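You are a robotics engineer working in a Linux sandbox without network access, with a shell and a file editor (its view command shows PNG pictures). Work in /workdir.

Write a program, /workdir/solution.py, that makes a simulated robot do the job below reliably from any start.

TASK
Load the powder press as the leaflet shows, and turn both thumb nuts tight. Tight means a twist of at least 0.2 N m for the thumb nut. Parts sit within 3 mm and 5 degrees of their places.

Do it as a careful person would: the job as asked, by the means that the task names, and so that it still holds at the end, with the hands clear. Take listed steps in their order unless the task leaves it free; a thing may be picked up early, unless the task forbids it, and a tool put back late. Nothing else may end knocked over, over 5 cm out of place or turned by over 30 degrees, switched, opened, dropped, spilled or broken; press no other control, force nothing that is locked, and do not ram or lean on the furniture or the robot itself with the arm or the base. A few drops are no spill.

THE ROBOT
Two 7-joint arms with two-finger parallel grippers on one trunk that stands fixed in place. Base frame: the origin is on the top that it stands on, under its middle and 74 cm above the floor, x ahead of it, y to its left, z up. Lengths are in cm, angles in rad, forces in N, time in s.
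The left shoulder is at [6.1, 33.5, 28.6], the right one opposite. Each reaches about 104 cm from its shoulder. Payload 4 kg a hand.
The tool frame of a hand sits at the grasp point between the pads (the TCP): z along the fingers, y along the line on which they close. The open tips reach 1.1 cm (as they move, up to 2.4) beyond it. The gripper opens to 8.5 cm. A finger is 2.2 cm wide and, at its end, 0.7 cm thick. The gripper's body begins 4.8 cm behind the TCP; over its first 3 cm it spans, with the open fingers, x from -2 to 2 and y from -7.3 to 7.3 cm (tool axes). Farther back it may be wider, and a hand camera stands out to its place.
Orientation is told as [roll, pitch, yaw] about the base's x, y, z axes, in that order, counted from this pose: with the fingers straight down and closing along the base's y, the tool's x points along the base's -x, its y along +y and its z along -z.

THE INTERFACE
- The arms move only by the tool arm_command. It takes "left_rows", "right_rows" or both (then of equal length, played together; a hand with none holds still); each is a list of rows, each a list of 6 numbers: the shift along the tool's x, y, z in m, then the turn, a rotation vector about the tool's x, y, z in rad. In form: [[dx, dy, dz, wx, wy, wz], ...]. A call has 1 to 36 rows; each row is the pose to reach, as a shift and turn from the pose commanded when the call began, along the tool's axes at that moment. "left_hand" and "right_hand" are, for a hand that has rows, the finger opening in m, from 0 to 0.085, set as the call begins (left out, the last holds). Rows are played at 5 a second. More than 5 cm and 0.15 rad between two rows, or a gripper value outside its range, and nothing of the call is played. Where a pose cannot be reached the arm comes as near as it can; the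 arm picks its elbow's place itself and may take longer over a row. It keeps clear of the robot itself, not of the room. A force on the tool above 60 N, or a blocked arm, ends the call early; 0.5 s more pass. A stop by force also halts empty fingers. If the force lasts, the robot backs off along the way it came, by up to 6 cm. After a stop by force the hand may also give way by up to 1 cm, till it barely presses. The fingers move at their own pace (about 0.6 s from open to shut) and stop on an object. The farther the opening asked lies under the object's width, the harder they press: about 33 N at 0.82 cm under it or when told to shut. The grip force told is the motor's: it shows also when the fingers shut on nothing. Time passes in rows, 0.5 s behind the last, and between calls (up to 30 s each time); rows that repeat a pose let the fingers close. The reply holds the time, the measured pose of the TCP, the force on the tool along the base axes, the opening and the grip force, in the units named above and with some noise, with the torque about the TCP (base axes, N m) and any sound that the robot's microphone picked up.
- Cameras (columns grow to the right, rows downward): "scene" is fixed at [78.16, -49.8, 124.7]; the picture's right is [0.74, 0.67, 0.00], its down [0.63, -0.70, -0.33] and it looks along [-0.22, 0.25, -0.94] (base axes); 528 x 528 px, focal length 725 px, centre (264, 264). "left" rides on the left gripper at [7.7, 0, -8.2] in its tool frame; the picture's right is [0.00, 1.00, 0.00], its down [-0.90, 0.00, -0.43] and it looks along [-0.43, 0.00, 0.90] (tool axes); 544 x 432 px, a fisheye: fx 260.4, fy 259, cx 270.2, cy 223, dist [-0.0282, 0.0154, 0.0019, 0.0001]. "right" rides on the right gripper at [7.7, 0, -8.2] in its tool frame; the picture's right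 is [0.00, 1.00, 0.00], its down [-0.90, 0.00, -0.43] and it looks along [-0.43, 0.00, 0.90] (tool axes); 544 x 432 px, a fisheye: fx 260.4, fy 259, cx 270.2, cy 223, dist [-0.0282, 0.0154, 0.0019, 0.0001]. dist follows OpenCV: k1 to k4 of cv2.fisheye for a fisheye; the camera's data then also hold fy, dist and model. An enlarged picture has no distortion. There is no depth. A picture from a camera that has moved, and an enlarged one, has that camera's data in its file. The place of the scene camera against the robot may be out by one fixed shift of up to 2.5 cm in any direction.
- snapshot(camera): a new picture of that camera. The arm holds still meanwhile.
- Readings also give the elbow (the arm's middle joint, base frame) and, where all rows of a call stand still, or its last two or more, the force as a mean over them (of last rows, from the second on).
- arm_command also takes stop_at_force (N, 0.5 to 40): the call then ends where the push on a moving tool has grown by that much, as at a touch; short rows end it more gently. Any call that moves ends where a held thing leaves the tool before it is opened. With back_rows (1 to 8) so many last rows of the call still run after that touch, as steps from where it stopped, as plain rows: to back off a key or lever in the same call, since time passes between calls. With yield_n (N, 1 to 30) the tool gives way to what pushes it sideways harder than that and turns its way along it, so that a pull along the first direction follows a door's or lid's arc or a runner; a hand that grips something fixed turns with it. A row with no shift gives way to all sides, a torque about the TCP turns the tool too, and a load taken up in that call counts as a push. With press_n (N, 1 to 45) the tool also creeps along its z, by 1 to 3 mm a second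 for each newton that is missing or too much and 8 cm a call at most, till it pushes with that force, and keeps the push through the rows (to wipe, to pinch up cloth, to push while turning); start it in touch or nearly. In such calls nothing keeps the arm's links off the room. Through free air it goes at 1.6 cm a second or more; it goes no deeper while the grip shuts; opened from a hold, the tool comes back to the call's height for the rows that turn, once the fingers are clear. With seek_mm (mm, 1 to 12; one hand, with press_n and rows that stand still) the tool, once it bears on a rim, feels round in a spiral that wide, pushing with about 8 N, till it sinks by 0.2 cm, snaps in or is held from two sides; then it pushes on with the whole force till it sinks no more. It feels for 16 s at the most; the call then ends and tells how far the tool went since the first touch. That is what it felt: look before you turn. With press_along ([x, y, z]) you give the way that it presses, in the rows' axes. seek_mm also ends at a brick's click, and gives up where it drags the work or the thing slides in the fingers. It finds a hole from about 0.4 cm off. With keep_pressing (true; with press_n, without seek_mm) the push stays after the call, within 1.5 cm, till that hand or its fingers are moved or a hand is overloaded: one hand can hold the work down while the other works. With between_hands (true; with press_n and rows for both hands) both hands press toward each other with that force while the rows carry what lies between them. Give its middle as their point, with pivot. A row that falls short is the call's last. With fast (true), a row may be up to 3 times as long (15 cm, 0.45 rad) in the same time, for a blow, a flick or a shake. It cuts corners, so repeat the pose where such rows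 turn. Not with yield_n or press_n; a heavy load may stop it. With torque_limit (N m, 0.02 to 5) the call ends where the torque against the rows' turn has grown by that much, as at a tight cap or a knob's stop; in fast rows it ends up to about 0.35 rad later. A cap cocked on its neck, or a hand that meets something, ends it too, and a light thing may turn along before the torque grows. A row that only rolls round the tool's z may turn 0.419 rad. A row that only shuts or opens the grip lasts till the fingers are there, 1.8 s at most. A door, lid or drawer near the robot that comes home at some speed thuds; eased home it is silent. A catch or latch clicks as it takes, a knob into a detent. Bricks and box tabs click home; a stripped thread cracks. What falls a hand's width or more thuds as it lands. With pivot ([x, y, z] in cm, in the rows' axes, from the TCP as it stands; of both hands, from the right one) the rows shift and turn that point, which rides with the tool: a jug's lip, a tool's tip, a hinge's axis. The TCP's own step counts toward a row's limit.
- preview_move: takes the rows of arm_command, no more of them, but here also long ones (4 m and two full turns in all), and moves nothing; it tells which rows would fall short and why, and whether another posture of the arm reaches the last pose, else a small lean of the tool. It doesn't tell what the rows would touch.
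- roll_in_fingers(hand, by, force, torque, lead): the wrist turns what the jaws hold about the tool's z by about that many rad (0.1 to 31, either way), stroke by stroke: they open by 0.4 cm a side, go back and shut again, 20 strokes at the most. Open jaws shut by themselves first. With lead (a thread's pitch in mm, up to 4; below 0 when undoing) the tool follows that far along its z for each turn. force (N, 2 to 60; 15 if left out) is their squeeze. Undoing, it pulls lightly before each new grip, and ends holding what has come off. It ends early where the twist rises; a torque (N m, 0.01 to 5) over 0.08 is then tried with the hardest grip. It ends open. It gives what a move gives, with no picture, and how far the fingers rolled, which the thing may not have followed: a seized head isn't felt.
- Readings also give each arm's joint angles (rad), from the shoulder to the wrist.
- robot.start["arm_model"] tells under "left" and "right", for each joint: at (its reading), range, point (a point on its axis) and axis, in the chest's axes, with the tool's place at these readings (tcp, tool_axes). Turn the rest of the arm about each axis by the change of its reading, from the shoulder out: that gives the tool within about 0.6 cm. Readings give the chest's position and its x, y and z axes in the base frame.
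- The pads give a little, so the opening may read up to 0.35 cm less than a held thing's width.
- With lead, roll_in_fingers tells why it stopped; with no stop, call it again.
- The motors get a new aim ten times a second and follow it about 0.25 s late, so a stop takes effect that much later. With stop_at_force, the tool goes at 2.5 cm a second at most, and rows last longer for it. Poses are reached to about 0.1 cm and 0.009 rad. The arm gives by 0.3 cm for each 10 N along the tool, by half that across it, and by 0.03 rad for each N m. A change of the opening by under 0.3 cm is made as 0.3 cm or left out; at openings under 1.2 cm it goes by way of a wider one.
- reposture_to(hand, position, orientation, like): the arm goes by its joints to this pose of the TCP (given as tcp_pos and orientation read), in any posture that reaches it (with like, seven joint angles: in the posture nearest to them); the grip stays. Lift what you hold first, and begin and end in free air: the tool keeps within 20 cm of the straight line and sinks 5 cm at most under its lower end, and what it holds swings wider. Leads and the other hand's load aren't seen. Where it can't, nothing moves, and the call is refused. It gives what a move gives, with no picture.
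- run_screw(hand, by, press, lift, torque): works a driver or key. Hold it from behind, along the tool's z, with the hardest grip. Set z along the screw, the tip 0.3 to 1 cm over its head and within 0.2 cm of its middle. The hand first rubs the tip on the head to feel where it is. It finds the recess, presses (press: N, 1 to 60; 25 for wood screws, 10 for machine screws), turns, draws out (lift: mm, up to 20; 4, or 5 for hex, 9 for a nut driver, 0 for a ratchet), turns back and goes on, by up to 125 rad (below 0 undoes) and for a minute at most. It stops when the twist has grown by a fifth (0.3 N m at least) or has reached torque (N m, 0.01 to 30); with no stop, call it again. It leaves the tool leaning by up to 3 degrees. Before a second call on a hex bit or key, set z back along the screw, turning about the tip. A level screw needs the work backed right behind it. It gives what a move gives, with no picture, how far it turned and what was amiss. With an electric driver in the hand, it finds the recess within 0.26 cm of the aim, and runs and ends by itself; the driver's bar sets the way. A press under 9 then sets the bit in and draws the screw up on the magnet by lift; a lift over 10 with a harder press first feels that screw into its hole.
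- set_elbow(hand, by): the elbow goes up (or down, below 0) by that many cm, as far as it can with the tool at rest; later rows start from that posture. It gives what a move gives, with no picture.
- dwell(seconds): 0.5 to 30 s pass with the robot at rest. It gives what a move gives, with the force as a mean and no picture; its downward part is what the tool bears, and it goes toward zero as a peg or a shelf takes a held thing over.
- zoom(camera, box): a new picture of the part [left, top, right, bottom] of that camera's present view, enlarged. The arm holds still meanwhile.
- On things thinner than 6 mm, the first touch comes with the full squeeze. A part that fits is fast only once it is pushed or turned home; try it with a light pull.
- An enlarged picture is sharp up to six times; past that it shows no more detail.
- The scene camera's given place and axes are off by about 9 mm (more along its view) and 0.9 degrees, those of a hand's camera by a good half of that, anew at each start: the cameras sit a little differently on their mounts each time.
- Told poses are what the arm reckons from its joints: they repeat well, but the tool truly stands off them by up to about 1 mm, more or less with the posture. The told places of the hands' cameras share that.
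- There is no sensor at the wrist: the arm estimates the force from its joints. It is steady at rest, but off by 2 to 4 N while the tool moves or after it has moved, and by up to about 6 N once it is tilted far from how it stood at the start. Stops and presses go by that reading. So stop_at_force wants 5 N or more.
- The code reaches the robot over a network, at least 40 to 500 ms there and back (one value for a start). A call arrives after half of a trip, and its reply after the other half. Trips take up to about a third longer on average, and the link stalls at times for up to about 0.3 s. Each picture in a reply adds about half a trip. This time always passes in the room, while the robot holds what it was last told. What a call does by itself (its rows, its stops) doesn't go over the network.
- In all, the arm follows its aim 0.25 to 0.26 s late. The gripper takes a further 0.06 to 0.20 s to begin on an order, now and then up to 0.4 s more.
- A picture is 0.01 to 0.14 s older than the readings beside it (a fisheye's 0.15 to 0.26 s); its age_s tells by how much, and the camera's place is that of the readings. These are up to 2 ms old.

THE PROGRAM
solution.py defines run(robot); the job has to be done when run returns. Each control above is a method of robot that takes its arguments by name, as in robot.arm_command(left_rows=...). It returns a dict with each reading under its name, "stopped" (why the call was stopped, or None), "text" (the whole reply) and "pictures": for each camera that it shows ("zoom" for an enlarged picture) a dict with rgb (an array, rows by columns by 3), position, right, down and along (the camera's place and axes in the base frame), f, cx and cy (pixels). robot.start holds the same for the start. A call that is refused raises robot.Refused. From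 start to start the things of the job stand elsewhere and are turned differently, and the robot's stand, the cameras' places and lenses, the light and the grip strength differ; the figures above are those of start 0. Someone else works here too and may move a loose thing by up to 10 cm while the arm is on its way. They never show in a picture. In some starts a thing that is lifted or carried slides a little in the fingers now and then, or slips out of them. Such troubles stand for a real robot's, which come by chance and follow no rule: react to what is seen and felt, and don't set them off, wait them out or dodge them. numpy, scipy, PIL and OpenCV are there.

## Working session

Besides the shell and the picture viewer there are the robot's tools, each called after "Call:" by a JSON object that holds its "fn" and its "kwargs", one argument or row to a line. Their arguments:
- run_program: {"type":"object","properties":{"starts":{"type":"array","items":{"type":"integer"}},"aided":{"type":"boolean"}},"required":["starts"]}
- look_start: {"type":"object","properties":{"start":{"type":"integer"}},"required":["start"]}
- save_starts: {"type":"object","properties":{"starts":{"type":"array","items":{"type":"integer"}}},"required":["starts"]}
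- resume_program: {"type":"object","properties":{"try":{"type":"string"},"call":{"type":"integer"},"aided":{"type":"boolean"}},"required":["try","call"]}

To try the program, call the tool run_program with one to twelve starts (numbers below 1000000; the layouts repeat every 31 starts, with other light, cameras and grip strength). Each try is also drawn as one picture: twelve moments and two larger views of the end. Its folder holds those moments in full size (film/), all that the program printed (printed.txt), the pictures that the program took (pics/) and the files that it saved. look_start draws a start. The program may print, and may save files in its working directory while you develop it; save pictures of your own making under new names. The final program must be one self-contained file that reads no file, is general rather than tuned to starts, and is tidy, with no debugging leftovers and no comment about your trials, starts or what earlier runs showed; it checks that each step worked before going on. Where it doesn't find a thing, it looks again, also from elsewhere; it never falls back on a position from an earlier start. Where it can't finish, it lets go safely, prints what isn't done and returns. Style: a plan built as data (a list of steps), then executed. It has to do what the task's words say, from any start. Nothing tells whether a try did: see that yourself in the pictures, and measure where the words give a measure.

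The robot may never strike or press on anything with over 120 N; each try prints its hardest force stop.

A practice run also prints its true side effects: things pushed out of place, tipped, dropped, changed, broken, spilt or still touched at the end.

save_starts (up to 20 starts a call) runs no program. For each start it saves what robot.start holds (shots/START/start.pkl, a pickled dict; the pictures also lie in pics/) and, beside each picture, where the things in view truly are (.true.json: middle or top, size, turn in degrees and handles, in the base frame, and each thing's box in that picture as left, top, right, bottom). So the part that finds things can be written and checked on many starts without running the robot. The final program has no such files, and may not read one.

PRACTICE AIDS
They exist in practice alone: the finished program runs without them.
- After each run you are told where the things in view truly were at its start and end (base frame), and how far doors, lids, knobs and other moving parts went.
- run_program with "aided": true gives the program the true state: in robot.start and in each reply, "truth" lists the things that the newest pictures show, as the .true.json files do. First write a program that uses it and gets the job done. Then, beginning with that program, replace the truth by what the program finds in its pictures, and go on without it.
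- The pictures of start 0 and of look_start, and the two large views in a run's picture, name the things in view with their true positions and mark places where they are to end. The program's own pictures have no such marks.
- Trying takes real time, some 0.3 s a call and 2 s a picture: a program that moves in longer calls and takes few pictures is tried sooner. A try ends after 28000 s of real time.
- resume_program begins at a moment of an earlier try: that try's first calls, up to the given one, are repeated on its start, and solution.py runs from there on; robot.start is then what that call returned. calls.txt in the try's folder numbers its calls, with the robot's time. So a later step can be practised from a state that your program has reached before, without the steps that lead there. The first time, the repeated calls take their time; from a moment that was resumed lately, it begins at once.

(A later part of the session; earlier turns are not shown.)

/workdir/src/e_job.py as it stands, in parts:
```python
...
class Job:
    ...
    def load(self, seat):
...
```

Call:
{"fn": "run_program", "kwargs": {
  "starts": [124,127,131,137,143,152],
  "aided": true
}}

```text
start 124: the program ran to its end; ended at 956 s after 435 calls; force stops 0; side effects: none; picture: runs/017_start124/film.png
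truly, at the start (base frame, cm): blush powder pan middle [36.5, -12.6, 1.3], turned -87.0 degrees; guide ring middle [39.5, -23.3, 1.8], turned 8.0 degrees; pressing tile middle [27.7, -12.3, 1.4], turned -18.0 degrees; plunger middle [52.0, -35.7, 1.2], turned -30.0 degrees; press bridge middle [50.5, -25.7, 2.4], turned 0.0 degrees; thumb nut middle [74.8, -22.7, 1.6], turned 73.0 degrees; thumb nut middle [72.1, -16.8, 1.6], turned 118.0 degrees; press leaflet middle [50.0, 13.1, 13.3], turned 7.0 degrees; press bed middle [50.5, -14.2, 5.1], turned 0.0 degrees; brown work board middle [50.5, -18.2, 0.9], turned 0.0 degrees
truly, at the end (base frame, cm): blush powder pan middle [50.5, -14.2, 2.8], turned -116.0 degrees; guide ring middle [50.6, -14.2, 3.6], turned -21.0 degrees; pressing tile middle [50.6, -14.1, 3.9], turned -49.0 degrees; plunger middle [50.5, -14.1, 5.7], turned -60.0 degrees; press bridge middle [50.4, -14.2, 7.6], turned -1.0 degrees; thumb nut middle [55.1, -14.2, 8.9], turned 29.0 degrees; thumb nut middle [45.9, -14.1, 8.9], turned 74.0 degrees; brown work board middle [50.5, -18.2, 0.9], turned 0.0 degrees; press bed middle [50.5, -14.2, 5.1], turned -1.0 degrees; press leaflet middle [50.0, 13.1, 13.3], turned 7.0 degrees
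 380  721.5 tight 0.343 [-4.594 -0.058  8.2  ]
 434  951.3 tight 0.475 [ 4.606 -0.063  8.2  ]
The press is loaded and both nuts are tight.

start 127: the program ran to its end; ended at 1001 s after 417 calls; force stops 0; side effects: none; picture: runs/017_start127/film.png
truly, at the start (base frame, cm): blush powder pan middle [37.0, -10.7, 1.3], turned 0.0 degrees; guide ring middle [36.0, -17.5, 1.8], turned 38.0 degrees; pressing tile middle [27.5, -12.3, 1.4], turned -112.0 degrees; plunger middle [47.1, -34.8, 1.2], turned -136.0 degrees; press bridge middle [38.4, -25.6, 1.4], turned -7.0 degrees; thumb nut middle [67.0, -8.8, 1.6], turned -59.0 degrees; thumb nut middle [77.7, -16.3, 1.6], turned 115.0 degrees; press leaflet middle [53.8, 9.4, 13.3], turned -3.0 degrees; press bed middle [50.5, -14.2, 5.1], turned 0.0 degrees; brown work board middle [50.5, -18.2, 0.9], turned 0.0 degrees
truly, at the end (base frame, cm): blush powder pan middle [50.5, -14.2, 2.8], turned -67.0 degrees; guide ring middle [50.5, -14.2, 3.6], turned 8.0 degrees; pressing tile middle [50.5, -14.1, 3.9], turned -141.0 degrees; plunger middle [50.5, -14.1, 5.7], turned -165.0 degrees; press bridge middle [50.5, -14.2, 7.6], turned -1.0 degrees; thumb nut middle [45.9, -14.2, 8.9], turned -101.0 degrees; thumb nut middle [55.1, -14.3, 8.9], turned 54.0 degrees; brown work board middle [50.5, -18.2, 0.9], turned 0.0 degrees; press bed middle [50.5, -14.2, 5.1], turned 0.0 degrees; press leaflet middle [53.8, 9.4, 13.3], turned -3.0 degrees
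 361  758.0 tight 0.473 [-4.577 -0.052  8.2  ]
 416  994.9 tight 0.374 [ 4.593 -0.073  8.2  ]
The press is loaded and both nuts are tight.

start 131: the program ran to its end; ended at 875 s after 438 calls; force stops 0; side effects: none; picture: runs/017_start131/film.png
truly, at the start (base frame, cm): blush powder pan middle [31.6, -16.6, 1.3], turned 1.0 degrees; guide ring middle [32.3, -25.5, 1.8], turned 97.0 degrees; pressing tile middle [26.2, -10.0, 1.4], turned -5.0 degrees; plunger middle [55.9, -26.9, 2.0], turned -125.0 degrees; press bridge middle [42.3, -24.7, 2.4], turned -148.0 degrees; thumb nut middle [62.5, -29.0, 1.6], turned 171.0 degrees; thumb nut middle [67.6, -15.4, 1.6], turned 58.0 degrees; press leaflet middle [49.0, 9.2, 13.3], turned 0.0 degrees; press bed middle [45.5, -14.2, 5.1], turned 0.0 degrees; brown work board middle [45.5, -18.2, 0.9], turned 0.0 degrees
truly, at the end (base frame, cm): blush powder pan middle [45.4, -14.2, 2.8], turned -28.0 degrees; guide ring middle [45.4, -14.3, 3.6], turned 71.0 degrees; pressing tile middle [45.4, -14.2, 3.9], turned -34.0 degrees; plunger middle [45.5, -14.2, 5.7], turned -152.0 degrees; press bridge middle [45.6, -14.3, 7.6], turned 179.0 degrees; thumb nut middle [40.9, -14.2, 8.9], turned 128.0 degrees; thumb nut middle [50.1, -14.3, 8.9], turned 14.0 degrees; brown work board middle [45.5, -18.2, 0.9], turned 0.0 degrees; press bed middle [45.5, -14.2, 5.1], turned -1.0 degrees; press leaflet middle [49.0, 9.2, 13.3], turned 0.0 degrees
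 380  649.1 tight 0.328 [-4.589 -0.065  8.2  ]
 437  870.3 tight 0.386 [ 4.595 -0.055  8.2  ]
The press is loaded and both nuts are tight.

start 137: the program ran to its end; ended at 18 s after 14 calls; force stops 0; side effects: none; picture: runs/017_start137/film.png
truly, at the start (base frame, cm): blush powder pan middle [39.7, -25.6, 1.3], turned 144.0 degrees; guide ring middle [37.0, -19.2, 1.8], turned 0.0 degrees; pressing tile middle [30.2, -19.3, 1.4], turned -103.0 degrees; plunger middle [77.7, -10.9, 2.0], turned 56.0 degrees; press bridge middle [56.6, -25.3, 2.1], turned 152.0 degrees; thumb nut middle [56.2, -33.1, 1.1], turned 128.0 degrees; thumb nut middle [76.4, -19.0, 1.6], turned 153.0 degrees; press leaflet middle [51.0, 12.2, 13.3], turned -4.0 degrees; press bed middle [50.5, -14.2, 5.1], turned 0.0 degrees; brown work board middle [50.5, -18.2, 0.9], turned 0.0 degrees
truly, at the end (base frame, cm): blush powder pan middle [39.7, -25.6, 1.3], turned 144.0 degrees; guide ring middle [37.0, -19.2, 1.8], turned 0.0 degrees; pressing tile middle [30.2, -19.3, 1.4], turned -103.0 degrees; plunger middle [77.7, -10.9, 2.0], turned 56.0 degrees; press bridge middle [56.6, -25.3, 2.1], turned 152.0 degrees; thumb nut middle [56.2, -33.1, 1.1], turned 128.0 degrees; thumb nut middle [76.4, -19.0, 1.6], turned 153.0 degrees; press leaflet middle [51.0, 12.2, 13.3], turned -4.0 degrees; press bed middle [50.5, -14.2, 5.1], turned 0.0 degrees; brown work board middle [50.5, -18.2, 0.9], turned 0.0 degrees
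   1    1.7 trouble make room to work the arm fell short
   3    4.1 trouble make room to work the arm fell short
   5    6.6 trouble make room to work the arm fell short
   7    8.8 trouble make room to work the arm fell short
   9   11.2 trouble make room to work the arm fell short
  11   13.7 trouble make room to work the arm fell short
  13   16.1 trouble make room to work the arm fell short
Could not make room to work: the arm fell short.
Not done: make room to work; find the press; put the pan into the recess; put the ring over the pan; put the tile into the ring; put the plunger on the tile; put the bridge over the studs; put the first nut on its stud; put the second nut on its stud; turn the first nut tight; turn the second nut tight; take the hand clear.

start 143: the program ran to its end; ended at 954 s after 464 calls; force stops 0; side effects: none; picture: runs/017_start143/film.png
truly, at the start (base frame, cm): blush powder pan middle [37.7, -14.9, 1.3], turned -110.0 degrees; guide ring middle [35.2, -24.0, 1.8], turned 170.0 degrees; pressing tile middle [42.1, -31.7, 1.4], turned 40.0 degrees; plunger middle [70.5, -8.5, 2.0], turned -14.0 degrees; press bridge middle [51.0, -23.8, 2.3], turned -171.0 degrees; thumb nut middle [51.4, -6.1, 1.6], turned -61.0 degrees; thumb nut middle [68.9, -17.3, 1.6], turned -124.0 degrees; press leaflet middle [49.0, 11.8, 13.3], turned -9.0 degrees; press bed middle [50.5, -14.2, 5.1], turned 0.0 degrees; brown work board middle [50.5, -18.2, 0.9], turned 0.0 degrees
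truly, at the end (base frame, cm): blush powder pan middle [50.6, -14.2, 2.8], turned -138.0 degrees; guide ring middle [50.5, -14.2, 3.6], turned 140.0 degrees; pressing tile middle [50.5, -14.1, 3.9], turned 9.0 degrees; plunger middle [50.4, -14.1, 5.7], turned -43.0 degrees; press bridge middle [50.6, -14.2, 7.6], turned 179.0 degrees; thumb nut middle [55.1, -14.3, 8.9], turned -151.0 degrees; thumb nut middle [45.9, -14.2, 8.9], turned -168.0 degrees; brown work board middle [50.5, -18.2, 0.9], turned 0.0 degrees; press bed middle [50.5, -14.2, 5.1], turned -1.0 degrees; press leaflet middle [49.0, 11.8, 13.3], turned -9.0 degrees
 408  724.9 tight 0.467 [-4.614 -0.049  8.2  ]
 463  949.0 tight 0.427 [ 4.585 -0.047  8.2  ]
The press is loaded and both nuts are tight.

start 152: the program ran to its end; ended at 989 s after 466 calls; force stops 0; side effects: none; picture: runs/017_start152/film.png
truly, at the start (base frame, cm): blush powder pan middle [42.0, -14.6, 1.3], turned -146.0 degrees; guide ring middle [43.3, -26.5, 1.8], turned 123.0 degrees; pressing tile middle [33.1, -23.3, 1.4], turned 152.0 degrees; plunger middle [69.9, -16.2, 2.0], turned 46.0 degrees; press bridge middle [57.4, -25.5, 2.4], turned -176.0 degrees; thumb nut middle [63.0, -31.7, 1.6], turned -71.0 degrees; thumb nut middle [79.6, -15.3, 1.6], turned -109.0 degrees; press leaflet middle [56.7, 10.7, 13.3], turned 5.0 degrees; press bed middle [55.5, -14.2, 5.1], turned 0.0 degrees; brown work board middle [55.5, -18.2, 0.9], turned 0.0 degrees
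truly, at the end (base frame, cm): blush powder pan middle [55.5, -14.2, 2.8], turned -174.0 degrees; guide ring middle [55.5, -14.2, 3.6], turned 99.0 degrees; pressing tile middle [55.5, -14.3, 3.9], turned 122.0 degrees; plunger middle [55.3, -14.1, 5.7], turned 17.0 degrees; press bridge middle [55.6, -14.2, 7.6], turned 180.0 degrees; thumb nut middle [50.9, -14.2, 8.9], turned -115.0 degrees; thumb nut middle [60.1, -14.2, 8.9], turned -169.0 degrees; brown work board middle [55.5, -18.2, 0.9], turned 0.0 degrees; press bed middle [55.5, -14.2, 5.1], turned 0.0 degrees; press leaflet middle [56.7, 10.7, 13.3], turned 5.0 degrees
  93  141.8 trouble put the ring over the pan it is no longer where it was
 410  753.6 tight 0.359 [-4.568 -0.072  8.2  ]
 465  984.2 tight 0.435 [ 4.627 -0.058  8.2  ]
The press is loaded and both nuts are tight.
```

```bash
cd /workdir; python3 - <<'E'
import pickle,numpy as np,glob
np.set_printoptions(precision=3,suppress=True,linewidth=200)
log=pickle.load(open('runs/017_start137/log.pkl','rb'))
for e in log[:8]:
    if e[0]=='note': print(e[1]); continue
    print(e[0],{k:(np.array(v)[-1] if 'rows' in k else v) for k,v in e[1].items()})
    print(e[2]['text'][:1500]); print()
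print(log[0][2]['arm_model']['left'])
E
python3 - <<'E'
import pickle,numpy as np,glob
np.set_printoptions(precision=2,suppress=True,linewidth=200)
import os
os.chdir('/workdir')
for r in sorted(glob.glob('runs/01[0367]_*/log.pkl')):
    log=pickle.load(open(r,'rb'))
    s=log[0][2]; c=[e for e in log[1:] if e[0]!='note']
    print(r[5:17],np.array(s['left_tcp_pos']),np.array(s['left_orientation']),np.array(s['left_joint angles']),'->',np.array(c[0][2]['left_tcp_pos']),np.array(c[0][2]['left_joint angles']), np.array(s['right_tcp_pos']))
E
```

```text
start {}
clock: 0.0
left_tcp_pos: [54.17, -4.21, 31.64]
left_orientation: [0.001, 0.002, -0.002]
left_contact_force: [0.0, 0.0, 0.0]
left_ft_torque: [0.0, 0.0, 0.0]
left_grip_width: 8.53
left_finger_force: 0.1
left_joint angles: [0.576, 0.801, -0.264, 0.642, 0.19, 1.716, 2.409]
left_elbow: [31.49, 17.09, 58.0]
right_tcp_pos: [50.37, -57.48, 25.65]
right_orientation: [0.0, 0.0, 0.0]
right_contact_force: [0.0, 0.0, 0.0]
right_ft_torque: [0.0, 0.0, 0.0]
right_grip_width: 8.53
right_finger_force: 0.2
right_joint angles: [-0.126, 0.555, 0.648, 1.361, -0.333, 1.335, -2.363]
right_elbow: [28.21, -36.51, 64.2]
chest position: [-0.0, 0.0, 28.59]
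chest axes: [[1.0, -0.0004, 0.0], [0.0004, 1.0, 0.0], [0.0, 0.0, 1.0]]

('step', 'make room to work')
arm_command {'left_rows': array([ 0.022,  0.222, -0.103,  0.   ,  0.   , -0.   ])}
clock: 1.7
left_tcp_pos: [54.04, -4.09, 38.75]
left_orientation: [-0.002, -0.002, 0.0]
left_contact_force: [-1.2, 0.7, -0.9]
left_ft_torque: [-0.19, -0.07, -0.16]
left_grip_width: 8.53
left_finger_force: 0.0
left_joint angles: [0.654, 0.904, -0.005, 0.166, 0.003, 2.07, 2.485]
left_elbow: [32.61, 13.3, 54.6]
left hand out of reach, approached as far as the arm can: row 3 (row 3: joint 6 at its end (1 is at the shoulder); short by 2.2 cm and 0.0 rad)
right_tcp_pos: [50.4, -57.45, 25.65]
right_orientation: [0.0, 0.0, 0.0]
right_contact_force: [-0.1, 0.0, -0.1]
right_ft_torque: [-0.01, 0.01, 0.0]
right_grip_width: 8.53
right_finger_force: 0.1
right_joint angles: [-0.126, 0.555, 0.648, 1.361, -0.333, 1.335, -2.363]
right_elbow: [28.21, -36.51, 64.2]
left joints allow a turn about the tool's z of: [0.524, -5.585]
chest position: [-0.0, 0.0, 28.59]
chest axes: [[1.0, 0.0, 0.0], [0.0, 1.0, 0.0], [0.0, 0.0, 1.0]]

('trouble', 'make room to work', 'the arm fell short')
arm_command {'right_rows': array([ 0.  ,  0.  , -0.03,  0.  ,  0.  ,  0.  ])}
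clock: 3.3
left_tcp_pos: [54.04, -4.08, 38.74]
left_orientation: [-0.002, -0.002, 0.0]
left_contact_force: [-1.2, 0.7, -0.9]
left_ft_torque: [-0.19, -0.07, -0.15]
left_grip_width: 8.53
left_finger_force: 0.2
left_joint angles: [0.654, 0.904, -0.007, 0.166, 0.005, 2.07, 2.485]
left_elbow: [32.61, 13.3, 54.6]
right_tcp_pos: [50.4, -57.43, 28.65]
right_orientation: [0.0, 0.0, 0.0]
right_contact_force: [0.1, -1.1, -1.2]
right_ft_torque: [0.13, 0.09, -0.02]
right_grip_width: 8.53
right_finger_force: 0.1
right_joint angles: [-0.127, 0.534, 0.656, 1.293, -0.321, 1.419, -2.379]
right_elbow: [27.49, -36.42, 64.6]
right joints allow a turn about the tool's z of: [1.222, -6.283]
chest position: [-0.0, 0.0, 28.59]
chest axes: [[1.0, 0.0, 0.0], [0.0, 1.0, 0.0], [0.0, 0.0, 1.0]]

('step', 'make room to work')
arm_command {'left_rows': array([ 0.022,  0.222, -0.103,  0.   ,  0.   , -0.   ])}
clock: 4.1
left_tcp_pos: [53.92, -3.98, 39.03]
left_orientation: [-0.002, -0.01, 0.0]
left_contact_force: [0.4, 0.8, -1.5]
left_ft_torque: [-0.26, 0.04, -0.17]
left_grip_width: 8.53
left_finger_force: 0.0
left_joint angles: [0.658, 0.881, -0.005, 0.204, 0.01, 2.047, 2.487]
left_elbow: [31.99, 13.61, 55.32]
left hand out of reach, approached as far as the arm can: row 1 (row 1: joint 6 at its end (1 is at the shoulder); short by 2.8 cm and 0.0 rad)
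right_tcp_pos: [50.4, -57.42, 28.62]
right_orientation: [0.0, 0.0, 0.0]
right_contact_force: [0.1, -1.1, -1.2]
right_ft_torque: [0.14, 0.09, -0.02]
right_grip_width: 8.53
right_finger_force: 0.1
right_joint angles: [-0.127, 0.536, 0.656, 1.293, -0.321, 1.419, -2.379]
right_elbow: [27.49, -36.42, 64.6]
left joints allow a turn about the tool's z of: [0.524, -5.585]
chest position: [-0.0, 0.0, 28.59]
chest axes: [[1.0, 0.0, 0.0], [0.0, 1.0, 0.0], [0.0, 0.0, 1.0]]

('trouble', 'make room to work', 'the arm fell short')
{'at': [0.57526, 0.80023, -0.26424, 0.64298, 0.19076, 1.71496, 2.40803], 'range': [[-3.05433, 3.05433], [-2.19911, 2.19911], [-3.05433, 3.05433], [0.03491, 2.53073], [-3.05433, 3.05433], [-2.04204, 2.04204], [-3.05433, 3.05433]], 'point': [[6.0, 33.0, -12.83], [6.29, 33.45, 0.0], [19.31, 25.77, 14.66], [31.54, 17.11, 29.43], [46.43, 2.83, 32.51], [54.2, -4.2, 34.01], [54.17, -4.19, 17.27]], 'axis': [[0.0, 0.0, -1.0], [0.544, 0.8391, 0.0], [0.6021, -0.3904, 0.6965], [0.6777, 0.711, -0.1874], [0.7349, -0.6631, 0.1421], [0.6698, 0.7425, 0.0003], [-0.001, 0.0014, -1.0]], 'slides': [False, False, False, False, False, False, False], 'tcp': [54.16, -4.17, 3.06], 'tool_axes': [[-1.0, 0.0005, 0.001], [0.0005, 1.0, 0.0014], [-0.001, 0.0014, -1.0]]}
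010_start32/ [45.9  -1.93 36.06] [0. 0. 0.] [ 0.5   0.58 -0.48  0.94  0.26  1.67  2.26] -> [52.01 18.04 42.03] [ 0.07  0.47 -0.48  0.93  0.21  1.78  2.68] [ 47.41 -55.59  32.9 ]
010_start33/ [45.87 -3.05 36.04] [0. 0. 0.] [ 0.53  0.6  -0.45  0.91  0.25  1.68  2.26] -> [52.01 18.07 42.04] [ 0.08  0.47 -0.46  0.93  0.2   1.78  2.69] [ 38.52 -49.55  33.01]
010_start36/ [53.83  7.83 34.55] [ 0. -0.  0.] [ 0.28  0.6  -0.43  0.95  0.24  1.63  2.51] -> [51.98 18.02 41.96] [ 0.08  0.46 -0.45  0.94  0.2   1.77  2.69] [ 46.1  -48.42  34.94]
010_start41/ [54.35  0.71 29.09] [-0.  0. -0.] [ 0.45  0.71 -0.32  0.91  0.21  1.55  2.44] -> [51.97 18.01 42.  ] [ 0.13  0.45 -0.35  0.94  0.15  1.77  2.72] [ 48.94 -39.76  26.28]
010_start42/ [54.34  0.43 27.93] [ 0.  0. -0.] [ 0.41  0.73 -0.44  0.93  0.29  1.53  2.39] -> [51.94 18.06 42.03] [ 0.07  0.47 -0.48  0.93  0.21  1.78  2.68] [ 46.38 -43.8   29.39]
010_start44/ [45.98 -1.03 36.07] [ 0. -0.  0.] [ 0.56  0.55 -0.3   0.97  0.15  1.64  2.34] -> [51.97 18.05 42.04] [ 0.16  0.45 -0.29  0.94  0.13  1.77  2.74] [ 45.42 -54.1   35.7 ]
010_start46/ [53.78  7.94 30.89] [0. 0. 0.] [ 0.22  0.62 -0.53  1.06  0.3   1.53  2.46] -> [52. 18. 42.] [ 0.04  0.48 -0.56  0.93  0.25  1.78  2.65] [ 42.67 -33.65  31.54]
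010_start47/ [54.17  4.42 34.11] [0. 0. 0.] [ 0.41  0.64 -0.28  0.86  0.17  1.65  2.51] -> [51.96 18.   41.93] [ 0.15  0.45 -0.3   0.94  0.13  1.77  2.74] [ 52.29 -45.41  26.23]
010_start50/ [45.92 -2.52 36.06] [0. 0. 0.] [ 0.52  0.59 -0.46  0.92  0.25  1.67  2.26] -> [51.96 18.09 42.03] [ 0.07  0.46 -0.47  0.94  0.21  1.78  2.69] [ 42.38 -44.73  28.83]
010_start52/ [37.44  3.51 26.99] [0. 0. 0.] [ 0.65  0.33 -0.14  1.58  0.05  1.23  2.34] -> [52.04 17.98 42.01] [ 0.29  0.43 -0.04  0.94  0.02  1.77  2.82] [ 48.49 -41.58  34.83]
010_start60/ [45.98 -1.19 36.08] [ 0. -0. -0.] [ 0.76  0.53  0.12  0.98 -0.06  1.64  2.48] -> [52.   18.02 42.05] [ 0.4   0.43  0.16  0.95 -0.07  1.77  2.88] [ 53.45 -41.8   28.81]
010_start61/ [54.32 -1.22 29.48] [ 0.  0. -0.] [ 0.51  0.74 -0.26  0.84  0.17  1.58  2.44] -> [51.91 18.05 41.98] [ 0.29  0.43 -0.05  0.95  0.02  1.76  2.82] [ 50.71 -54.2   26.1 ]
013_start5/l [54.11  4.9  34.65] [ 0.  0. -0.] [ 0.41  0.64 -0.28  0.86  0.16  1.67  2.52] -> [51.96 17.99 42.02] [ 0.16  0.45 -0.3   0.94  0.13  1.77  2.74] [ 51.35 -46.    27.6 ]
013_start66/ [45.96  1.61 36.04] [ 0. -0.  0.] [ 0.5   0.5  -0.31  1.05  0.15  1.61  2.37] -> [51.99 18.1  42.02] [ 0.15  0.45 -0.3   0.94  0.13  1.77  2.74] [ 43.5  -42.28  30.44]
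013_start71/ [54.37  0.1  29.16] [0. 0. 0.] [ 0.5   0.71 -0.24  0.89  0.16  1.55  2.46] -> [51.91 18.09 41.99] [ 0.17  0.44 -0.28  0.94  0.12  1.77  2.75] [ 39.78 -46.84  35.27]
013_start73/ [54.    5.97 32.45] [0. 0. 0.] [ 0.33  0.63 -0.39  0.96  0.23  1.59  2.49] -> [51.99 18.03 41.99] [ 0.1   0.46 -0.42  0.94  0.18  1.78  2.7 ] [ 46.88 -48.9   29.3 ]
013_start76/ [54.04  5.88 30.33] [0. 0. 0.] [ 0.32  0.64 -0.4   1.02  0.24  1.52  2.48] -> [51.96 18.04 42.01] [ 0.09  0.46 -0.43  0.94  0.19  1.78  2.7 ] [ 48.15 -43.75  29.34]
013_start77/ [53.75  8.16 30.47] [0. 0. 0.] [ 0.22  0.62 -0.53  1.08  0.3   1.51  2.46] -> [51.95 18.03 41.96] [ 0.04  0.48 -0.56  0.94  0.25  1.78  2.66] [ 46.45 -48.18  35.69]
013_start81/ [45.92  1.85 36.01] [0. 0. 0.] [ 0.49  0.5  -0.32  1.06  0.15  1.61  2.37] -> [51.97 18.05 41.98] [ 0.15  0.45 -0.3   0.94  0.13  1.77  2.74] [ 47.07 -40.03  33.41]
013_start82/ [45.94 -1.18 36.04] [0. 0. 0.] [ 0.57  0.55 -0.27  0.97  0.14  1.64  2.34] -> [52.04 18.06 42.04] [ 0.17  0.45 -0.27  0.93  0.12  1.77  2.75] [ 42.97 -45.7   33.88]
013_start88/ [54.    6.07 35.02] [0. 0. 0.] [ 0.35  0.63 -0.38  0.88  0.22  1.67  2.5 ] -> [51.97 18.07 42.06] [ 0.11  0.46 -0.4   0.94  0.18  1.78  2.71] [ 42.76 -33.55  28.12]
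013_start90/ [54.04  5.38 31.75] [ 0.  0. -0.] [ 0.35  0.64 -0.37  0.97  0.22  1.57  2.49] -> [52.01 18.05 42.  ] [ 0.11  0.46 -0.39  0.93  0.17  1.78  2.71] [ 43.25 -32.89  26.11]
013_start91/ [45.93  2.24 36.08] [-0.  0.  0.] [ 0.65  0.47 -0.    1.07  0.    1.6   2.49] -> [51.99 18.03 42.02] [ 0.31  0.43  0.    0.94 -0.    1.77  2.83] [ 39.49 -37.31  32.28]
013_start92/ [45.92 -2.06 36.08] [0. 0. 0.] [ 0.42  0.62 -0.68  0.93  0.38  1.69  2.19] -> [51.99 18.07 41.98] [-0.02  0.5  -0.7   0.93  0.32  1.8   2.61] [ 39.38 -37.42  30.33]
016_start100 [53.84  7.22 35.45] [ 0.  0. -0.] [ 0.34  0.6  -0.35  0.9   0.2   1.67  2.53] -> [51.92 18.01 42.05] [ 0.12  0.45 -0.37  0.94  0.16  1.77  2.72] [ 45.03 -48.96  28.25]
016_start101 [45.99 -0.65 36.1 ] [ 0. -0. -0.] [ 0.76  0.52  0.13  0.99 -0.06  1.63  2.49] -> [51.93 18.06 42.03] [ 0.4   0.42  0.16  0.95 -0.07  1.76  2.88] [ 51.61 -49.51  28.8 ]
016_start105 [45.9   2.5  36.08] [-0.  0.  0.] [ 0.56  0.47 -0.15  1.08  0.07  1.6   2.44] -> [52.   18.07 41.98] [ 0.24  0.43 -0.14  0.94  0.06  1.77  2.79] [ 43.68 -44.97  28.88]
016_start106 [45.94  1.   36.12] [ 0.  0. -0.] [ 0.74  0.49  0.13  1.04 -0.06  1.62  2.51] -> [51.95 18.09 41.98] [ 0.4   0.43  0.17  0.95 -0.07  1.77  2.88] [ 50.35 -43.43  27.04]
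016_start109 [54.32  2.07 29.85] [ 0. -0.  0.] [ 0.44  0.68 -0.3   0.93  0.19  1.55  2.46] -> [51.97 18.06 41.98] [ 0.14  0.45 -0.34  0.94  0.15  1.77  2.73] [ 54.2  -43.55  27.26]
016_start110 [54.33  1.26 28.6 ] [ 0.  0. -0.] [ 0.45  0.7  -0.29  0.94  0.18  1.52  2.46] -> [51.93 18.04 41.96] [ 0.14  0.45 -0.33  0.94  0.14  1.77  2.73] [ 28.44 -73.8   27.12]
016_start111 [54.34 -0.67 29.02] [0. 0. 0.] [ 0.52  0.72 -0.22  0.87  0.15  1.56  2.46] -> [51.99 18.04 42.05] [ 0.28  0.43 -0.05  0.95  0.02  1.76  2.82] [ 42.58 -40.2   31.65]
016_start114 [54.27  3.19 31.42] [0. 0. 0.] [ 0.42  0.67 -0.3   0.91  0.18  1.59  2.48] -> [51.96 18.08 41.98] [ 0.14  0.45 -0.33  0.94  0.14  1.77  2.73] [ 49.65 -56.55  25.5 ]
016_start116 [54.31  0.25 27.91] [ 0.  0. -0.] [ 0.48  0.72 -0.28  0.93  0.18  1.52  2.44] -> [51.97 18.05 42.  ] [ 0.15  0.45 -0.31  0.94  0.14  1.77  2.73] [ 40.82 -35.93  30.97]
016_start117 [45.95  2.15 36.16] [-0. -0.  0.] [ 0.65  0.47 -0.    1.07  0.    1.6   2.48] -> [51.98 18.05 42.03] [ 0.31  0.43  0.01  0.95 -0.01  1.76  2.83] [ 41.32 -44.09  27.97]
016_start94/ [45.97  1.16 36.05] [0. 0. 0.] [ 0.51  0.51 -0.31  1.04  0.15  1.62  2.37] -> [51.96 18.06 41.98] [ 0.15  0.45 -0.3   0.94  0.13  1.77  2.74] [ 43.33 -45.69  28.02]
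016_start96/ [54.1   4.92 30.46] [0. 0. 0.] [ 0.36  0.65 -0.37  0.99  0.22  1.54  2.48] -> [51.98 18.04 41.99] [ 0.11  0.46 -0.39  0.94  0.17  1.77  2.71] [ 48.74 -49.8   34.1 ]
017_start124 [54.07  5.16 34.47] [0. 0. 0.] [ 0.41  0.63 -0.27  0.87  0.16  1.66  2.53] -> [51.98 17.99 42.05] [ 0.16  0.45 -0.29  0.94  0.13  1.77  2.74] [ 34.7  -30.15  35.54]
017_start127 [37.43  2.95 27.57] [ 0.    0.   -0.01] [ 0.71  0.33 -0.07  1.56  0.02  1.25  2.37] -> [52.05 18.09 42.  ] [ 0.33  0.43  0.04  0.95 -0.02  1.77  2.85] [ 41.49 -41.79  34.41]
017_start131 [45.67  4.99 26.78] [ 0.  0. -0.] [ 0.43  0.47 -0.28  1.39  0.13  1.3   2.42] -> [52.01 18.05 42.  ] [ 0.17  0.45 -0.28  0.94  0.12  1.77  2.75] [ 44.33 -48.59  25.87]
017_start137 [54.17 -4.21 31.64] [ 0.  0. -0.] [ 0.58  0.8  -0.26  0.64  0.19  1.72  2.41] -> [54.04 -4.09 38.75] [ 0.65  0.9  -0.01  0.17  0.    2.07  2.48] [ 50.37 -57.48  25.65]
017_start143 [45.95 -2.1  36.08] [-0.  0.  0.] [ 0.5   0.59 -0.47  0.94  0.26  1.67  2.26] -> [51.94 18.07 41.97] [ 0.07  0.47 -0.47  0.94  0.21  1.78  2.68] [ 43.03 -45.52  35.82]
017_start152 [45.96  0.01 35.99] [ 0.  0. -0.] [ 0.7   0.51  0.02  1.01 -0.01  1.62  2.46] -> [51.97 18.04 42.  ] [ 0.35  0.43  0.07  0.95 -0.03  1.77  2.85] [ 48.94 -41.38  32.08]
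```

View /workdir/runs/017_start137/film.png

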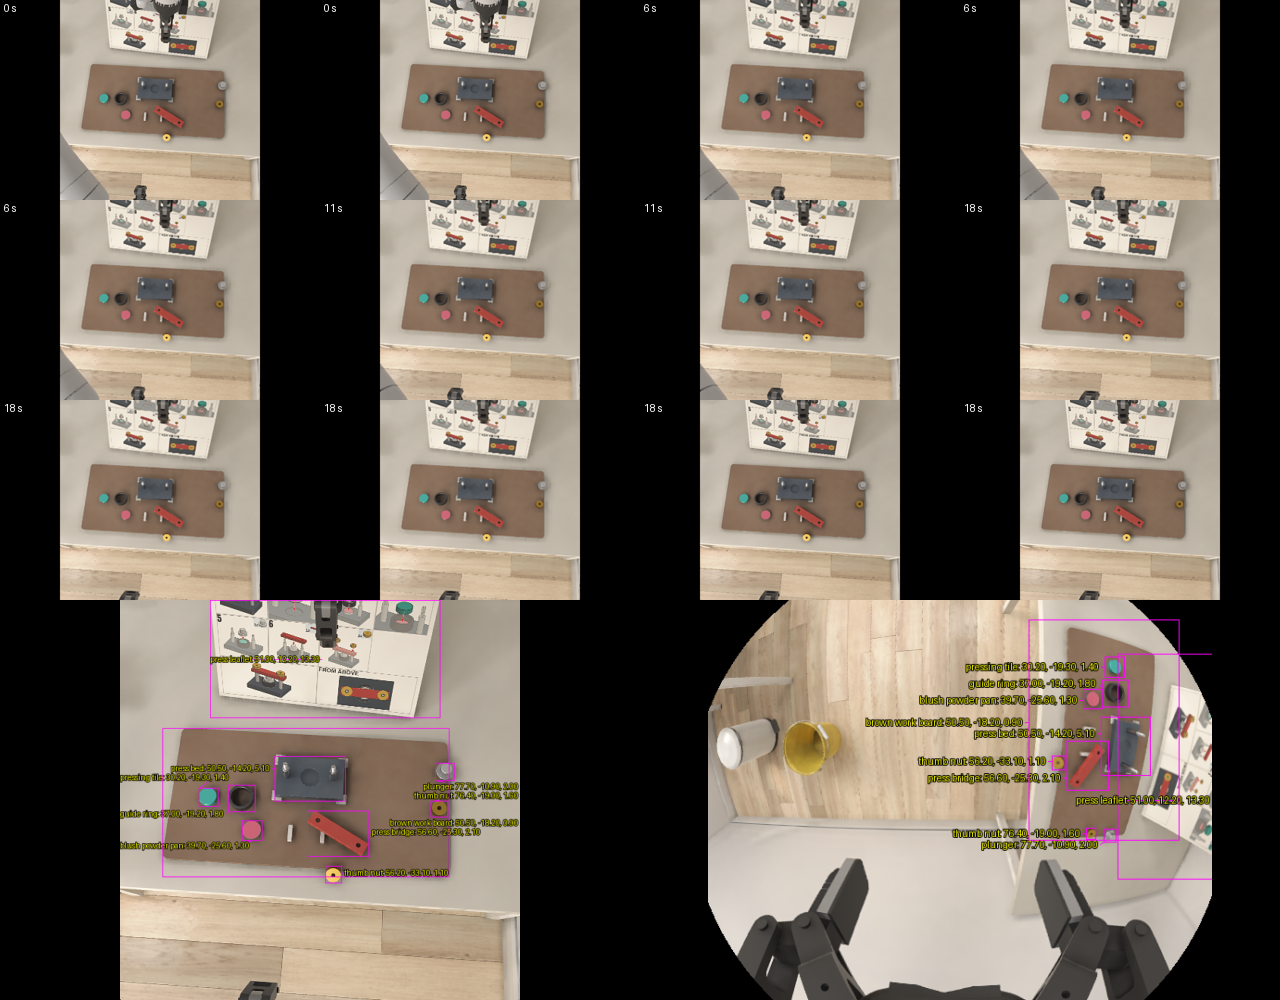

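Call:
{"fn": "save_starts", "kwargs": {
  "starts": [1000,1001,1002,1003,1004,1005,1006,1007,1008,1009,1010,1011,1012,1013,1014,1015,1016,1017,1018,1019]
}}

```text
shots/1000: start.pkl, pics/000_scene.true.json, pics/000_right.true.json, pics/000_left.true.json
shots/1001: start.pkl, pics/000_scene.true.json, pics/000_right.true.json, pics/000_left.true.json
shots/1002: start.pkl, pics/000_scene.true.json, pics/000_right.true.json, pics/000_left.true.json
shots/1003: start.pkl, pics/000_scene.true.json, pics/000_right.true.json, pics/000_left.true.json
shots/1004: start.pkl, pics/000_scene.true.json, pics/000_right.true.json, pics/000_left.true.json
shots/1005: start.pkl, pics/000_scene.true.json, pics/000_right.true.json, pics/000_left.true.json
shots/1006: start.pkl, pics/000_scene.true.json, pics/000_right.true.json, pics/000_left.true.json
shots/1007: start.pkl, pics/000_scene.true.json, pics/000_right.true.json, pics/000_left.true.json
shots/1008: start.pkl, pics/000_scene.true.json, pics/000_right.true.json, pics/000_left.true.json
shots/1009: start.pkl, pics/000_scene.true.json, pics/000_right.true.json, pics/000_left.true.json
shots/1010: start.pkl, pics/000_scene.true.json, pics/000_right.true.json, pics/000_left.true.json
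shots/1011: start.pkl, pics/000_scene.true.json, pics/000_right.true.json, pics/000_left.true.json
shots/1012: start.pkl, pics/000_scene.true.json, pics/000_right.true.json, pics/000_left.true.json
shots/1013: start.pkl, pics/000_scene.true.json, pics/000_right.true.json, pics/000_left.true.json
shots/1014: start.pkl, pics/000_scene.true.json, pics/000_right.true.json, pics/000_left.true.json
shots/1015: start.pkl, pics/000_scene.true.json, pics/000_right.true.json, pics/000_left.true.json
shots/1016: start.pkl, pics/000_scene.true.json, pics/000_right.true.json, pics/000_left.true.json
shots/1017: start.pkl, pics/000_scene.true.json, pics/000_right.true.json, pics/000_left.true.json
shots/1018: start.pkl, pics/000_scene.true.json, pics/000_right.true.json, pics/000_left.true.json
shots/1019: start.pkl, pics/000_scene.true.json, pics/000_right.true.json, pics/000_left.true.json
```

Call:
{"fn": "save_starts", "kwargs": {
  "starts": [1020,1021,1022,1023,1024,1025,1026,1027,1028,1029,1030,1031,1032,1033,1034,1035,1036,1037,1038,1039]
}}

```text
shots/1020: start.pkl, pics/000_scene.true.json, pics/000_right.true.json, pics/000_left.true.json
shots/1021: start.pkl, pics/000_scene.true.json, pics/000_right.true.json, pics/000_left.true.json
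shots/1022: start.pkl, pics/000_scene.true.json, pics/000_right.true.json, pics/000_left.true.json
shots/1023: start.pkl, pics/000_scene.true.json, pics/000_right.true.json, pics/000_left.true.json
shots/1024: start.pkl, pics/000_scene.true.json, pics/000_right.true.json, pics/000_left.true.json
shots/1025: start.pkl, pics/000_scene.true.json, pics/000_right.true.json, pics/000_left.true.json
shots/1026: start.pkl, pics/000_scene.true.json, pics/000_right.true.json, pics/000_left.true.json
shots/1027: start.pkl, pics/000_scene.true.json, pics/000_right.true.json, pics/000_left.true.json
shots/1028: start.pkl, pics/000_scene.true.json, pics/000_right.true.json, pics/000_left.true.json
shots/1029: start.pkl, pics/000_scene.true.json, pics/000_right.true.json, pics/000_left.true.json
shots/1030: start.pkl, pics/000_scene.true.json, pics/000_right.true.json, pics/000_left.true.json
shots/1031: start.pkl, pics/000_scene.true.json, pics/000_right.true.json, pics/000_left.true.json
shots/1032: start.pkl, pics/000_scene.true.json, pics/000_right.true.json, pics/000_left.true.json
shots/1033: start.pkl, pics/000_scene.true.json, pics/000_right.true.json, pics/000_left.true.json
shots/1034: start.pkl, pics/000_scene.true.json, pics/000_right.true.json, pics/000_left.true.json
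shots/1035: start.pkl, pics/000_scene.true.json, pics/000_right.true.json, pics/000_left.true.json
shots/1036: start.pkl, pics/000_scene.true.json, pics/000_right.true.json, pics/000_left.true.json
shots/1037: start.pkl, pics/000_scene.true.json, pics/000_right.true.json, pics/000_left.true.json
shots/1038: start.pkl, pics/000_scene.true.json, pics/000_right.true.json, pics/000_left.true.json
shots/1039: start.pkl, pics/000_scene.true.json, pics/000_right.true.json, pics/000_left.true.json
```

Call:
{"fn": "save_starts", "kwargs": {
  "starts": [1040,1041,1042,1043,1044,1045,1046,1047,1048,1049,1050,1051,1052,1053,1054,1055,1056,1057,1058,1059]
}}

```text
shots/1040: start.pkl, pics/000_scene.true.json, pics/000_right.true.json, pics/000_left.true.json
shots/1041: start.pkl, pics/000_scene.true.json, pics/000_right.true.json, pics/000_left.true.json
shots/1042: start.pkl, pics/000_scene.true.json, pics/000_right.true.json, pics/000_left.true.json
shots/1043: start.pkl, pics/000_scene.true.json, pics/000_right.true.json, pics/000_left.true.json
shots/1044: start.pkl, pics/000_scene.true.json, pics/000_right.true.json, pics/000_left.true.json
shots/1045: start.pkl, pics/000_scene.true.json, pics/000_right.true.json, pics/000_left.true.json
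shots/1046: start.pkl, pics/000_scene.true.json, pics/000_right.true.json, pics/000_left.true.json
shots/1047: start.pkl, pics/000_scene.true.json, pics/000_right.true.json, pics/000_left.true.json
shots/1048: start.pkl, pics/000_scene.true.json, pics/000_right.true.json, pics/000_left.true.json
shots/1049: start.pkl, pics/000_scene.true.json, pics/000_right.true.json, pics/000_left.true.json
shots/1050: start.pkl, pics/000_scene.true.json, pics/000_right.true.json, pics/000_left.true.json
shots/1051: start.pkl, pics/000_scene.true.json, pics/000_right.true.json, pics/000_left.true.json
shots/1052: start.pkl, pics/000_scene.true.json, pics/000_right.true.json, pics/000_left.true.json
shots/1053: start.pkl, pics/000_scene.true.json, pics/000_right.true.json, pics/000_left.true.json
shots/1054: start.pkl, pics/000_scene.true.json, pics/000_right.true.json, pics/000_left.true.json
shots/1055: start.pkl, pics/000_scene.true.json, pics/000_right.true.json, pics/000_left.true.json
shots/1056: start.pkl, pics/000_scene.true.json, pics/000_right.true.json, pics/000_left.true.json
shots/1057: start.pkl, pics/000_scene.true.json, pics/000_right.true.json, pics/000_left.true.json
shots/1058: start.pkl, pics/000_scene.true.json, pics/000_right.true.json, pics/000_left.true.json
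shots/1059: start.pkl, pics/000_scene.true.json, pics/000_right.true.json, pics/000_left.true.json
```

Call:
{"fn": "save_starts", "kwargs": {
  "starts": [1060,1061,1062,1063,1064,1065,1066,1067,1068,1069,1070,1071,1072,1073,1074,1075,1076,1077,1078,1079]
}}

```text
shots/1060: start.pkl, pics/000_scene.true.json, pics/000_right.true.json, pics/000_left.true.json
shots/1061: start.pkl, pics/000_scene.true.json, pics/000_right.true.json, pics/000_left.true.json
shots/1062: start.pkl, pics/000_scene.true.json, pics/000_right.true.json, pics/000_left.true.json
shots/1063: start.pkl, pics/000_scene.true.json, pics/000_right.true.json, pics/000_left.true.json
shots/1064: start.pkl, pics/000_scene.true.json, pics/000_right.true.json, pics/000_left.true.json
shots/1065: start.pkl, pics/000_scene.true.json, pics/000_right.true.json, pics/000_left.true.json
shots/1066: start.pkl, pics/000_scene.true.json, pics/000_right.true.json, pics/000_left.true.json
shots/1067: start.pkl, pics/000_scene.true.json, pics/000_right.true.json, pics/000_left.true.json
shots/1068: start.pkl, pics/000_scene.true.json, pics/000_right.true.json, pics/000_left.true.json
shots/1069: start.pkl, pics/000_scene.true.json, pics/000_right.true.json, pics/000_left.true.json
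shots/1070: start.pkl, pics/000_scene.true.json, pics/000_right.true.json, pics/000_left.true.json
shots/1071: start.pkl, pics/000_scene.true.json, pics/000_right.true.json, pics/000_left.true.json
shots/1072: start.pkl, pics/000_scene.true.json, pics/000_right.true.json, pics/000_left.true.json
shots/1073: start.pkl, pics/000_scene.true.json, pics/000_right.true.json, pics/000_left.true.json
shots/1074: start.pkl, pics/000_scene.true.json, pics/000_right.true.json, pics/000_left.true.json
shots/1075: start.pkl, pics/000_scene.true.json, pics/000_right.true.json, pics/000_left.true.json
shots/1076: start.pkl, pics/000_scene.true.json, pics/000_right.true.json, pics/000_left.true.json
shots/1077: start.pkl, pics/000_scene.true.json, pics/000_right.true.json, pics/000_left.true.json
shots/1078: start.pkl, pics/000_scene.true.json, pics/000_right.true.json, pics/000_left.true.json
shots/1079: start.pkl, pics/000_scene.true.json, pics/000_right.true.json, pics/000_left.true.json
```

Call:
{"fn": "save_starts", "kwargs": {
  "starts": [1080,1081,1082,1083,1084,1085,1086,1087,1088,1089,1090,1091,1092,1093,1094,1095,1096,1097,1098,1099]
}}

```text
shots/1080: start.pkl, pics/000_scene.true.json, pics/000_right.true.json, pics/000_left.true.json
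shots/1081: start.pkl, pics/000_scene.true.json, pics/000_right.true.json, pics/000_left.true.json
shots/1082: start.pkl, pics/000_scene.true.json, pics/000_right.true.json, pics/000_left.true.json
shots/1083: start.pkl, pics/000_scene.true.json, pics/000_right.true.json, pics/000_left.true.json
shots/1084: start.pkl, pics/000_scene.true.json, pics/000_right.true.json, pics/000_left.true.json
shots/1085: start.pkl, pics/000_scene.true.json, pics/000_right.true.json, pics/000_left.true.json
shots/1086: start.pkl, pics/000_scene.true.json, pics/000_right.true.json, pics/000_left.true.json
shots/1087: start.pkl, pics/000_scene.true.json, pics/000_right.true.json, pics/000_left.true.json
shots/1088: start.pkl, pics/000_scene.true.json, pics/000_right.true.json, pics/000_left.true.json
shots/1089: start.pkl, pics/000_scene.true.json, pics/000_right.true.json, pics/000_left.true.json
shots/1090: start.pkl, pics/000_scene.true.json, pics/000_right.true.json, pics/000_left.true.json
shots/1091: start.pkl, pics/000_scene.true.json, pics/000_right.true.json, pics/000_left.true.json
shots/1092: start.pkl, pics/000_scene.true.json, pics/000_right.true.json, pics/000_left.true.json
shots/1093: start.pkl, pics/000_scene.true.json, pics/000_right.true.json, pics/000_left.true.json
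shots/1094: start.pkl, pics/000_scene.true.json, pics/000_right.true.json, pics/000_left.true.json
shots/1095: start.pkl, pics/000_scene.true.json, pics/000_right.true.json, pics/000_left.true.json
shots/1096: start.pkl, pics/000_scene.true.json, pics/000_right.true.json, pics/000_left.true.json
shots/1097: start.pkl, pics/000_scene.true.json, pics/000_right.true.json, pics/000_left.true.json
shots/1098: start.pkl, pics/000_scene.true.json, pics/000_right.true.json, pics/000_left.true.json
shots/1099: start.pkl, pics/000_scene.true.json, pics/000_right.true.json, pics/000_left.true.json
```

Call:
{"fn": "save_starts", "kwargs": {
  "starts": [1100,1101,1102,1103,1104,1105,1106,1107,1108,1109,1110,1111,1112,1113,1114,1115,1116,1117,1118,1119]
}}

```text
shots/1100: start.pkl, pics/000_scene.true.json, pics/000_right.true.json, pics/000_left.true.json
shots/1101: start.pkl, pics/000_scene.true.json, pics/000_right.true.json, pics/000_left.true.json
shots/1102: start.pkl, pics/000_scene.true.json, pics/000_right.true.json, pics/000_left.true.json
shots/1103: start.pkl, pics/000_scene.true.json, pics/000_right.true.json, pics/000_left.true.json
shots/1104: start.pkl, pics/000_scene.true.json, pics/000_right.true.json, pics/000_left.true.json
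shots/1105: start.pkl, pics/000_scene.true.json, pics/000_right.true.json, pics/000_left.true.json
shots/1106: start.pkl, pics/000_scene.true.json, pics/000_right.true.json, pics/000_left.true.json
shots/1107: start.pkl, pics/000_scene.true.json, pics/000_right.true.json, pics/000_left.true.json
shots/1108: start.pkl, pics/000_scene.true.json, pics/000_right.true.json, pics/000_left.true.json
shots/1109: start.pkl, pics/000_scene.true.json, pics/000_right.true.json, pics/000_left.true.json
shots/1110: start.pkl, pics/000_scene.true.json, pics/000_right.true.json, pics/000_left.true.json
shots/1111: start.pkl, pics/000_scene.true.json, pics/000_right.true.json, pics/000_left.true.json
shots/1112: start.pkl, pics/000_scene.true.json, pics/000_right.true.json, pics/000_left.true.json
shots/1113: start.pkl, pics/000_scene.true.json, pics/000_right.true.json, pics/000_left.true.json
shots/1114: start.pkl, pics/000_scene.true.json, pics/000_right.true.json, pics/000_left.true.json
shots/1115: start.pkl, pics/000_scene.true.json, pics/000_right.true.json, pics/000_left.true.json
shots/1116: start.pkl, pics/000_scene.true.json, pics/000_right.true.json, pics/000_left.true.json
shots/1117: start.pkl, pics/000_scene.true.json, pics/000_right.true.json, pics/000_left.true.json
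shots/1118: start.pkl, pics/000_scene.true.json, pics/000_right.true.json, pics/000_left.true.json
shots/1119: start.pkl, pics/000_scene.true.json, pics/000_right.true.json, pics/000_left.true.json
```

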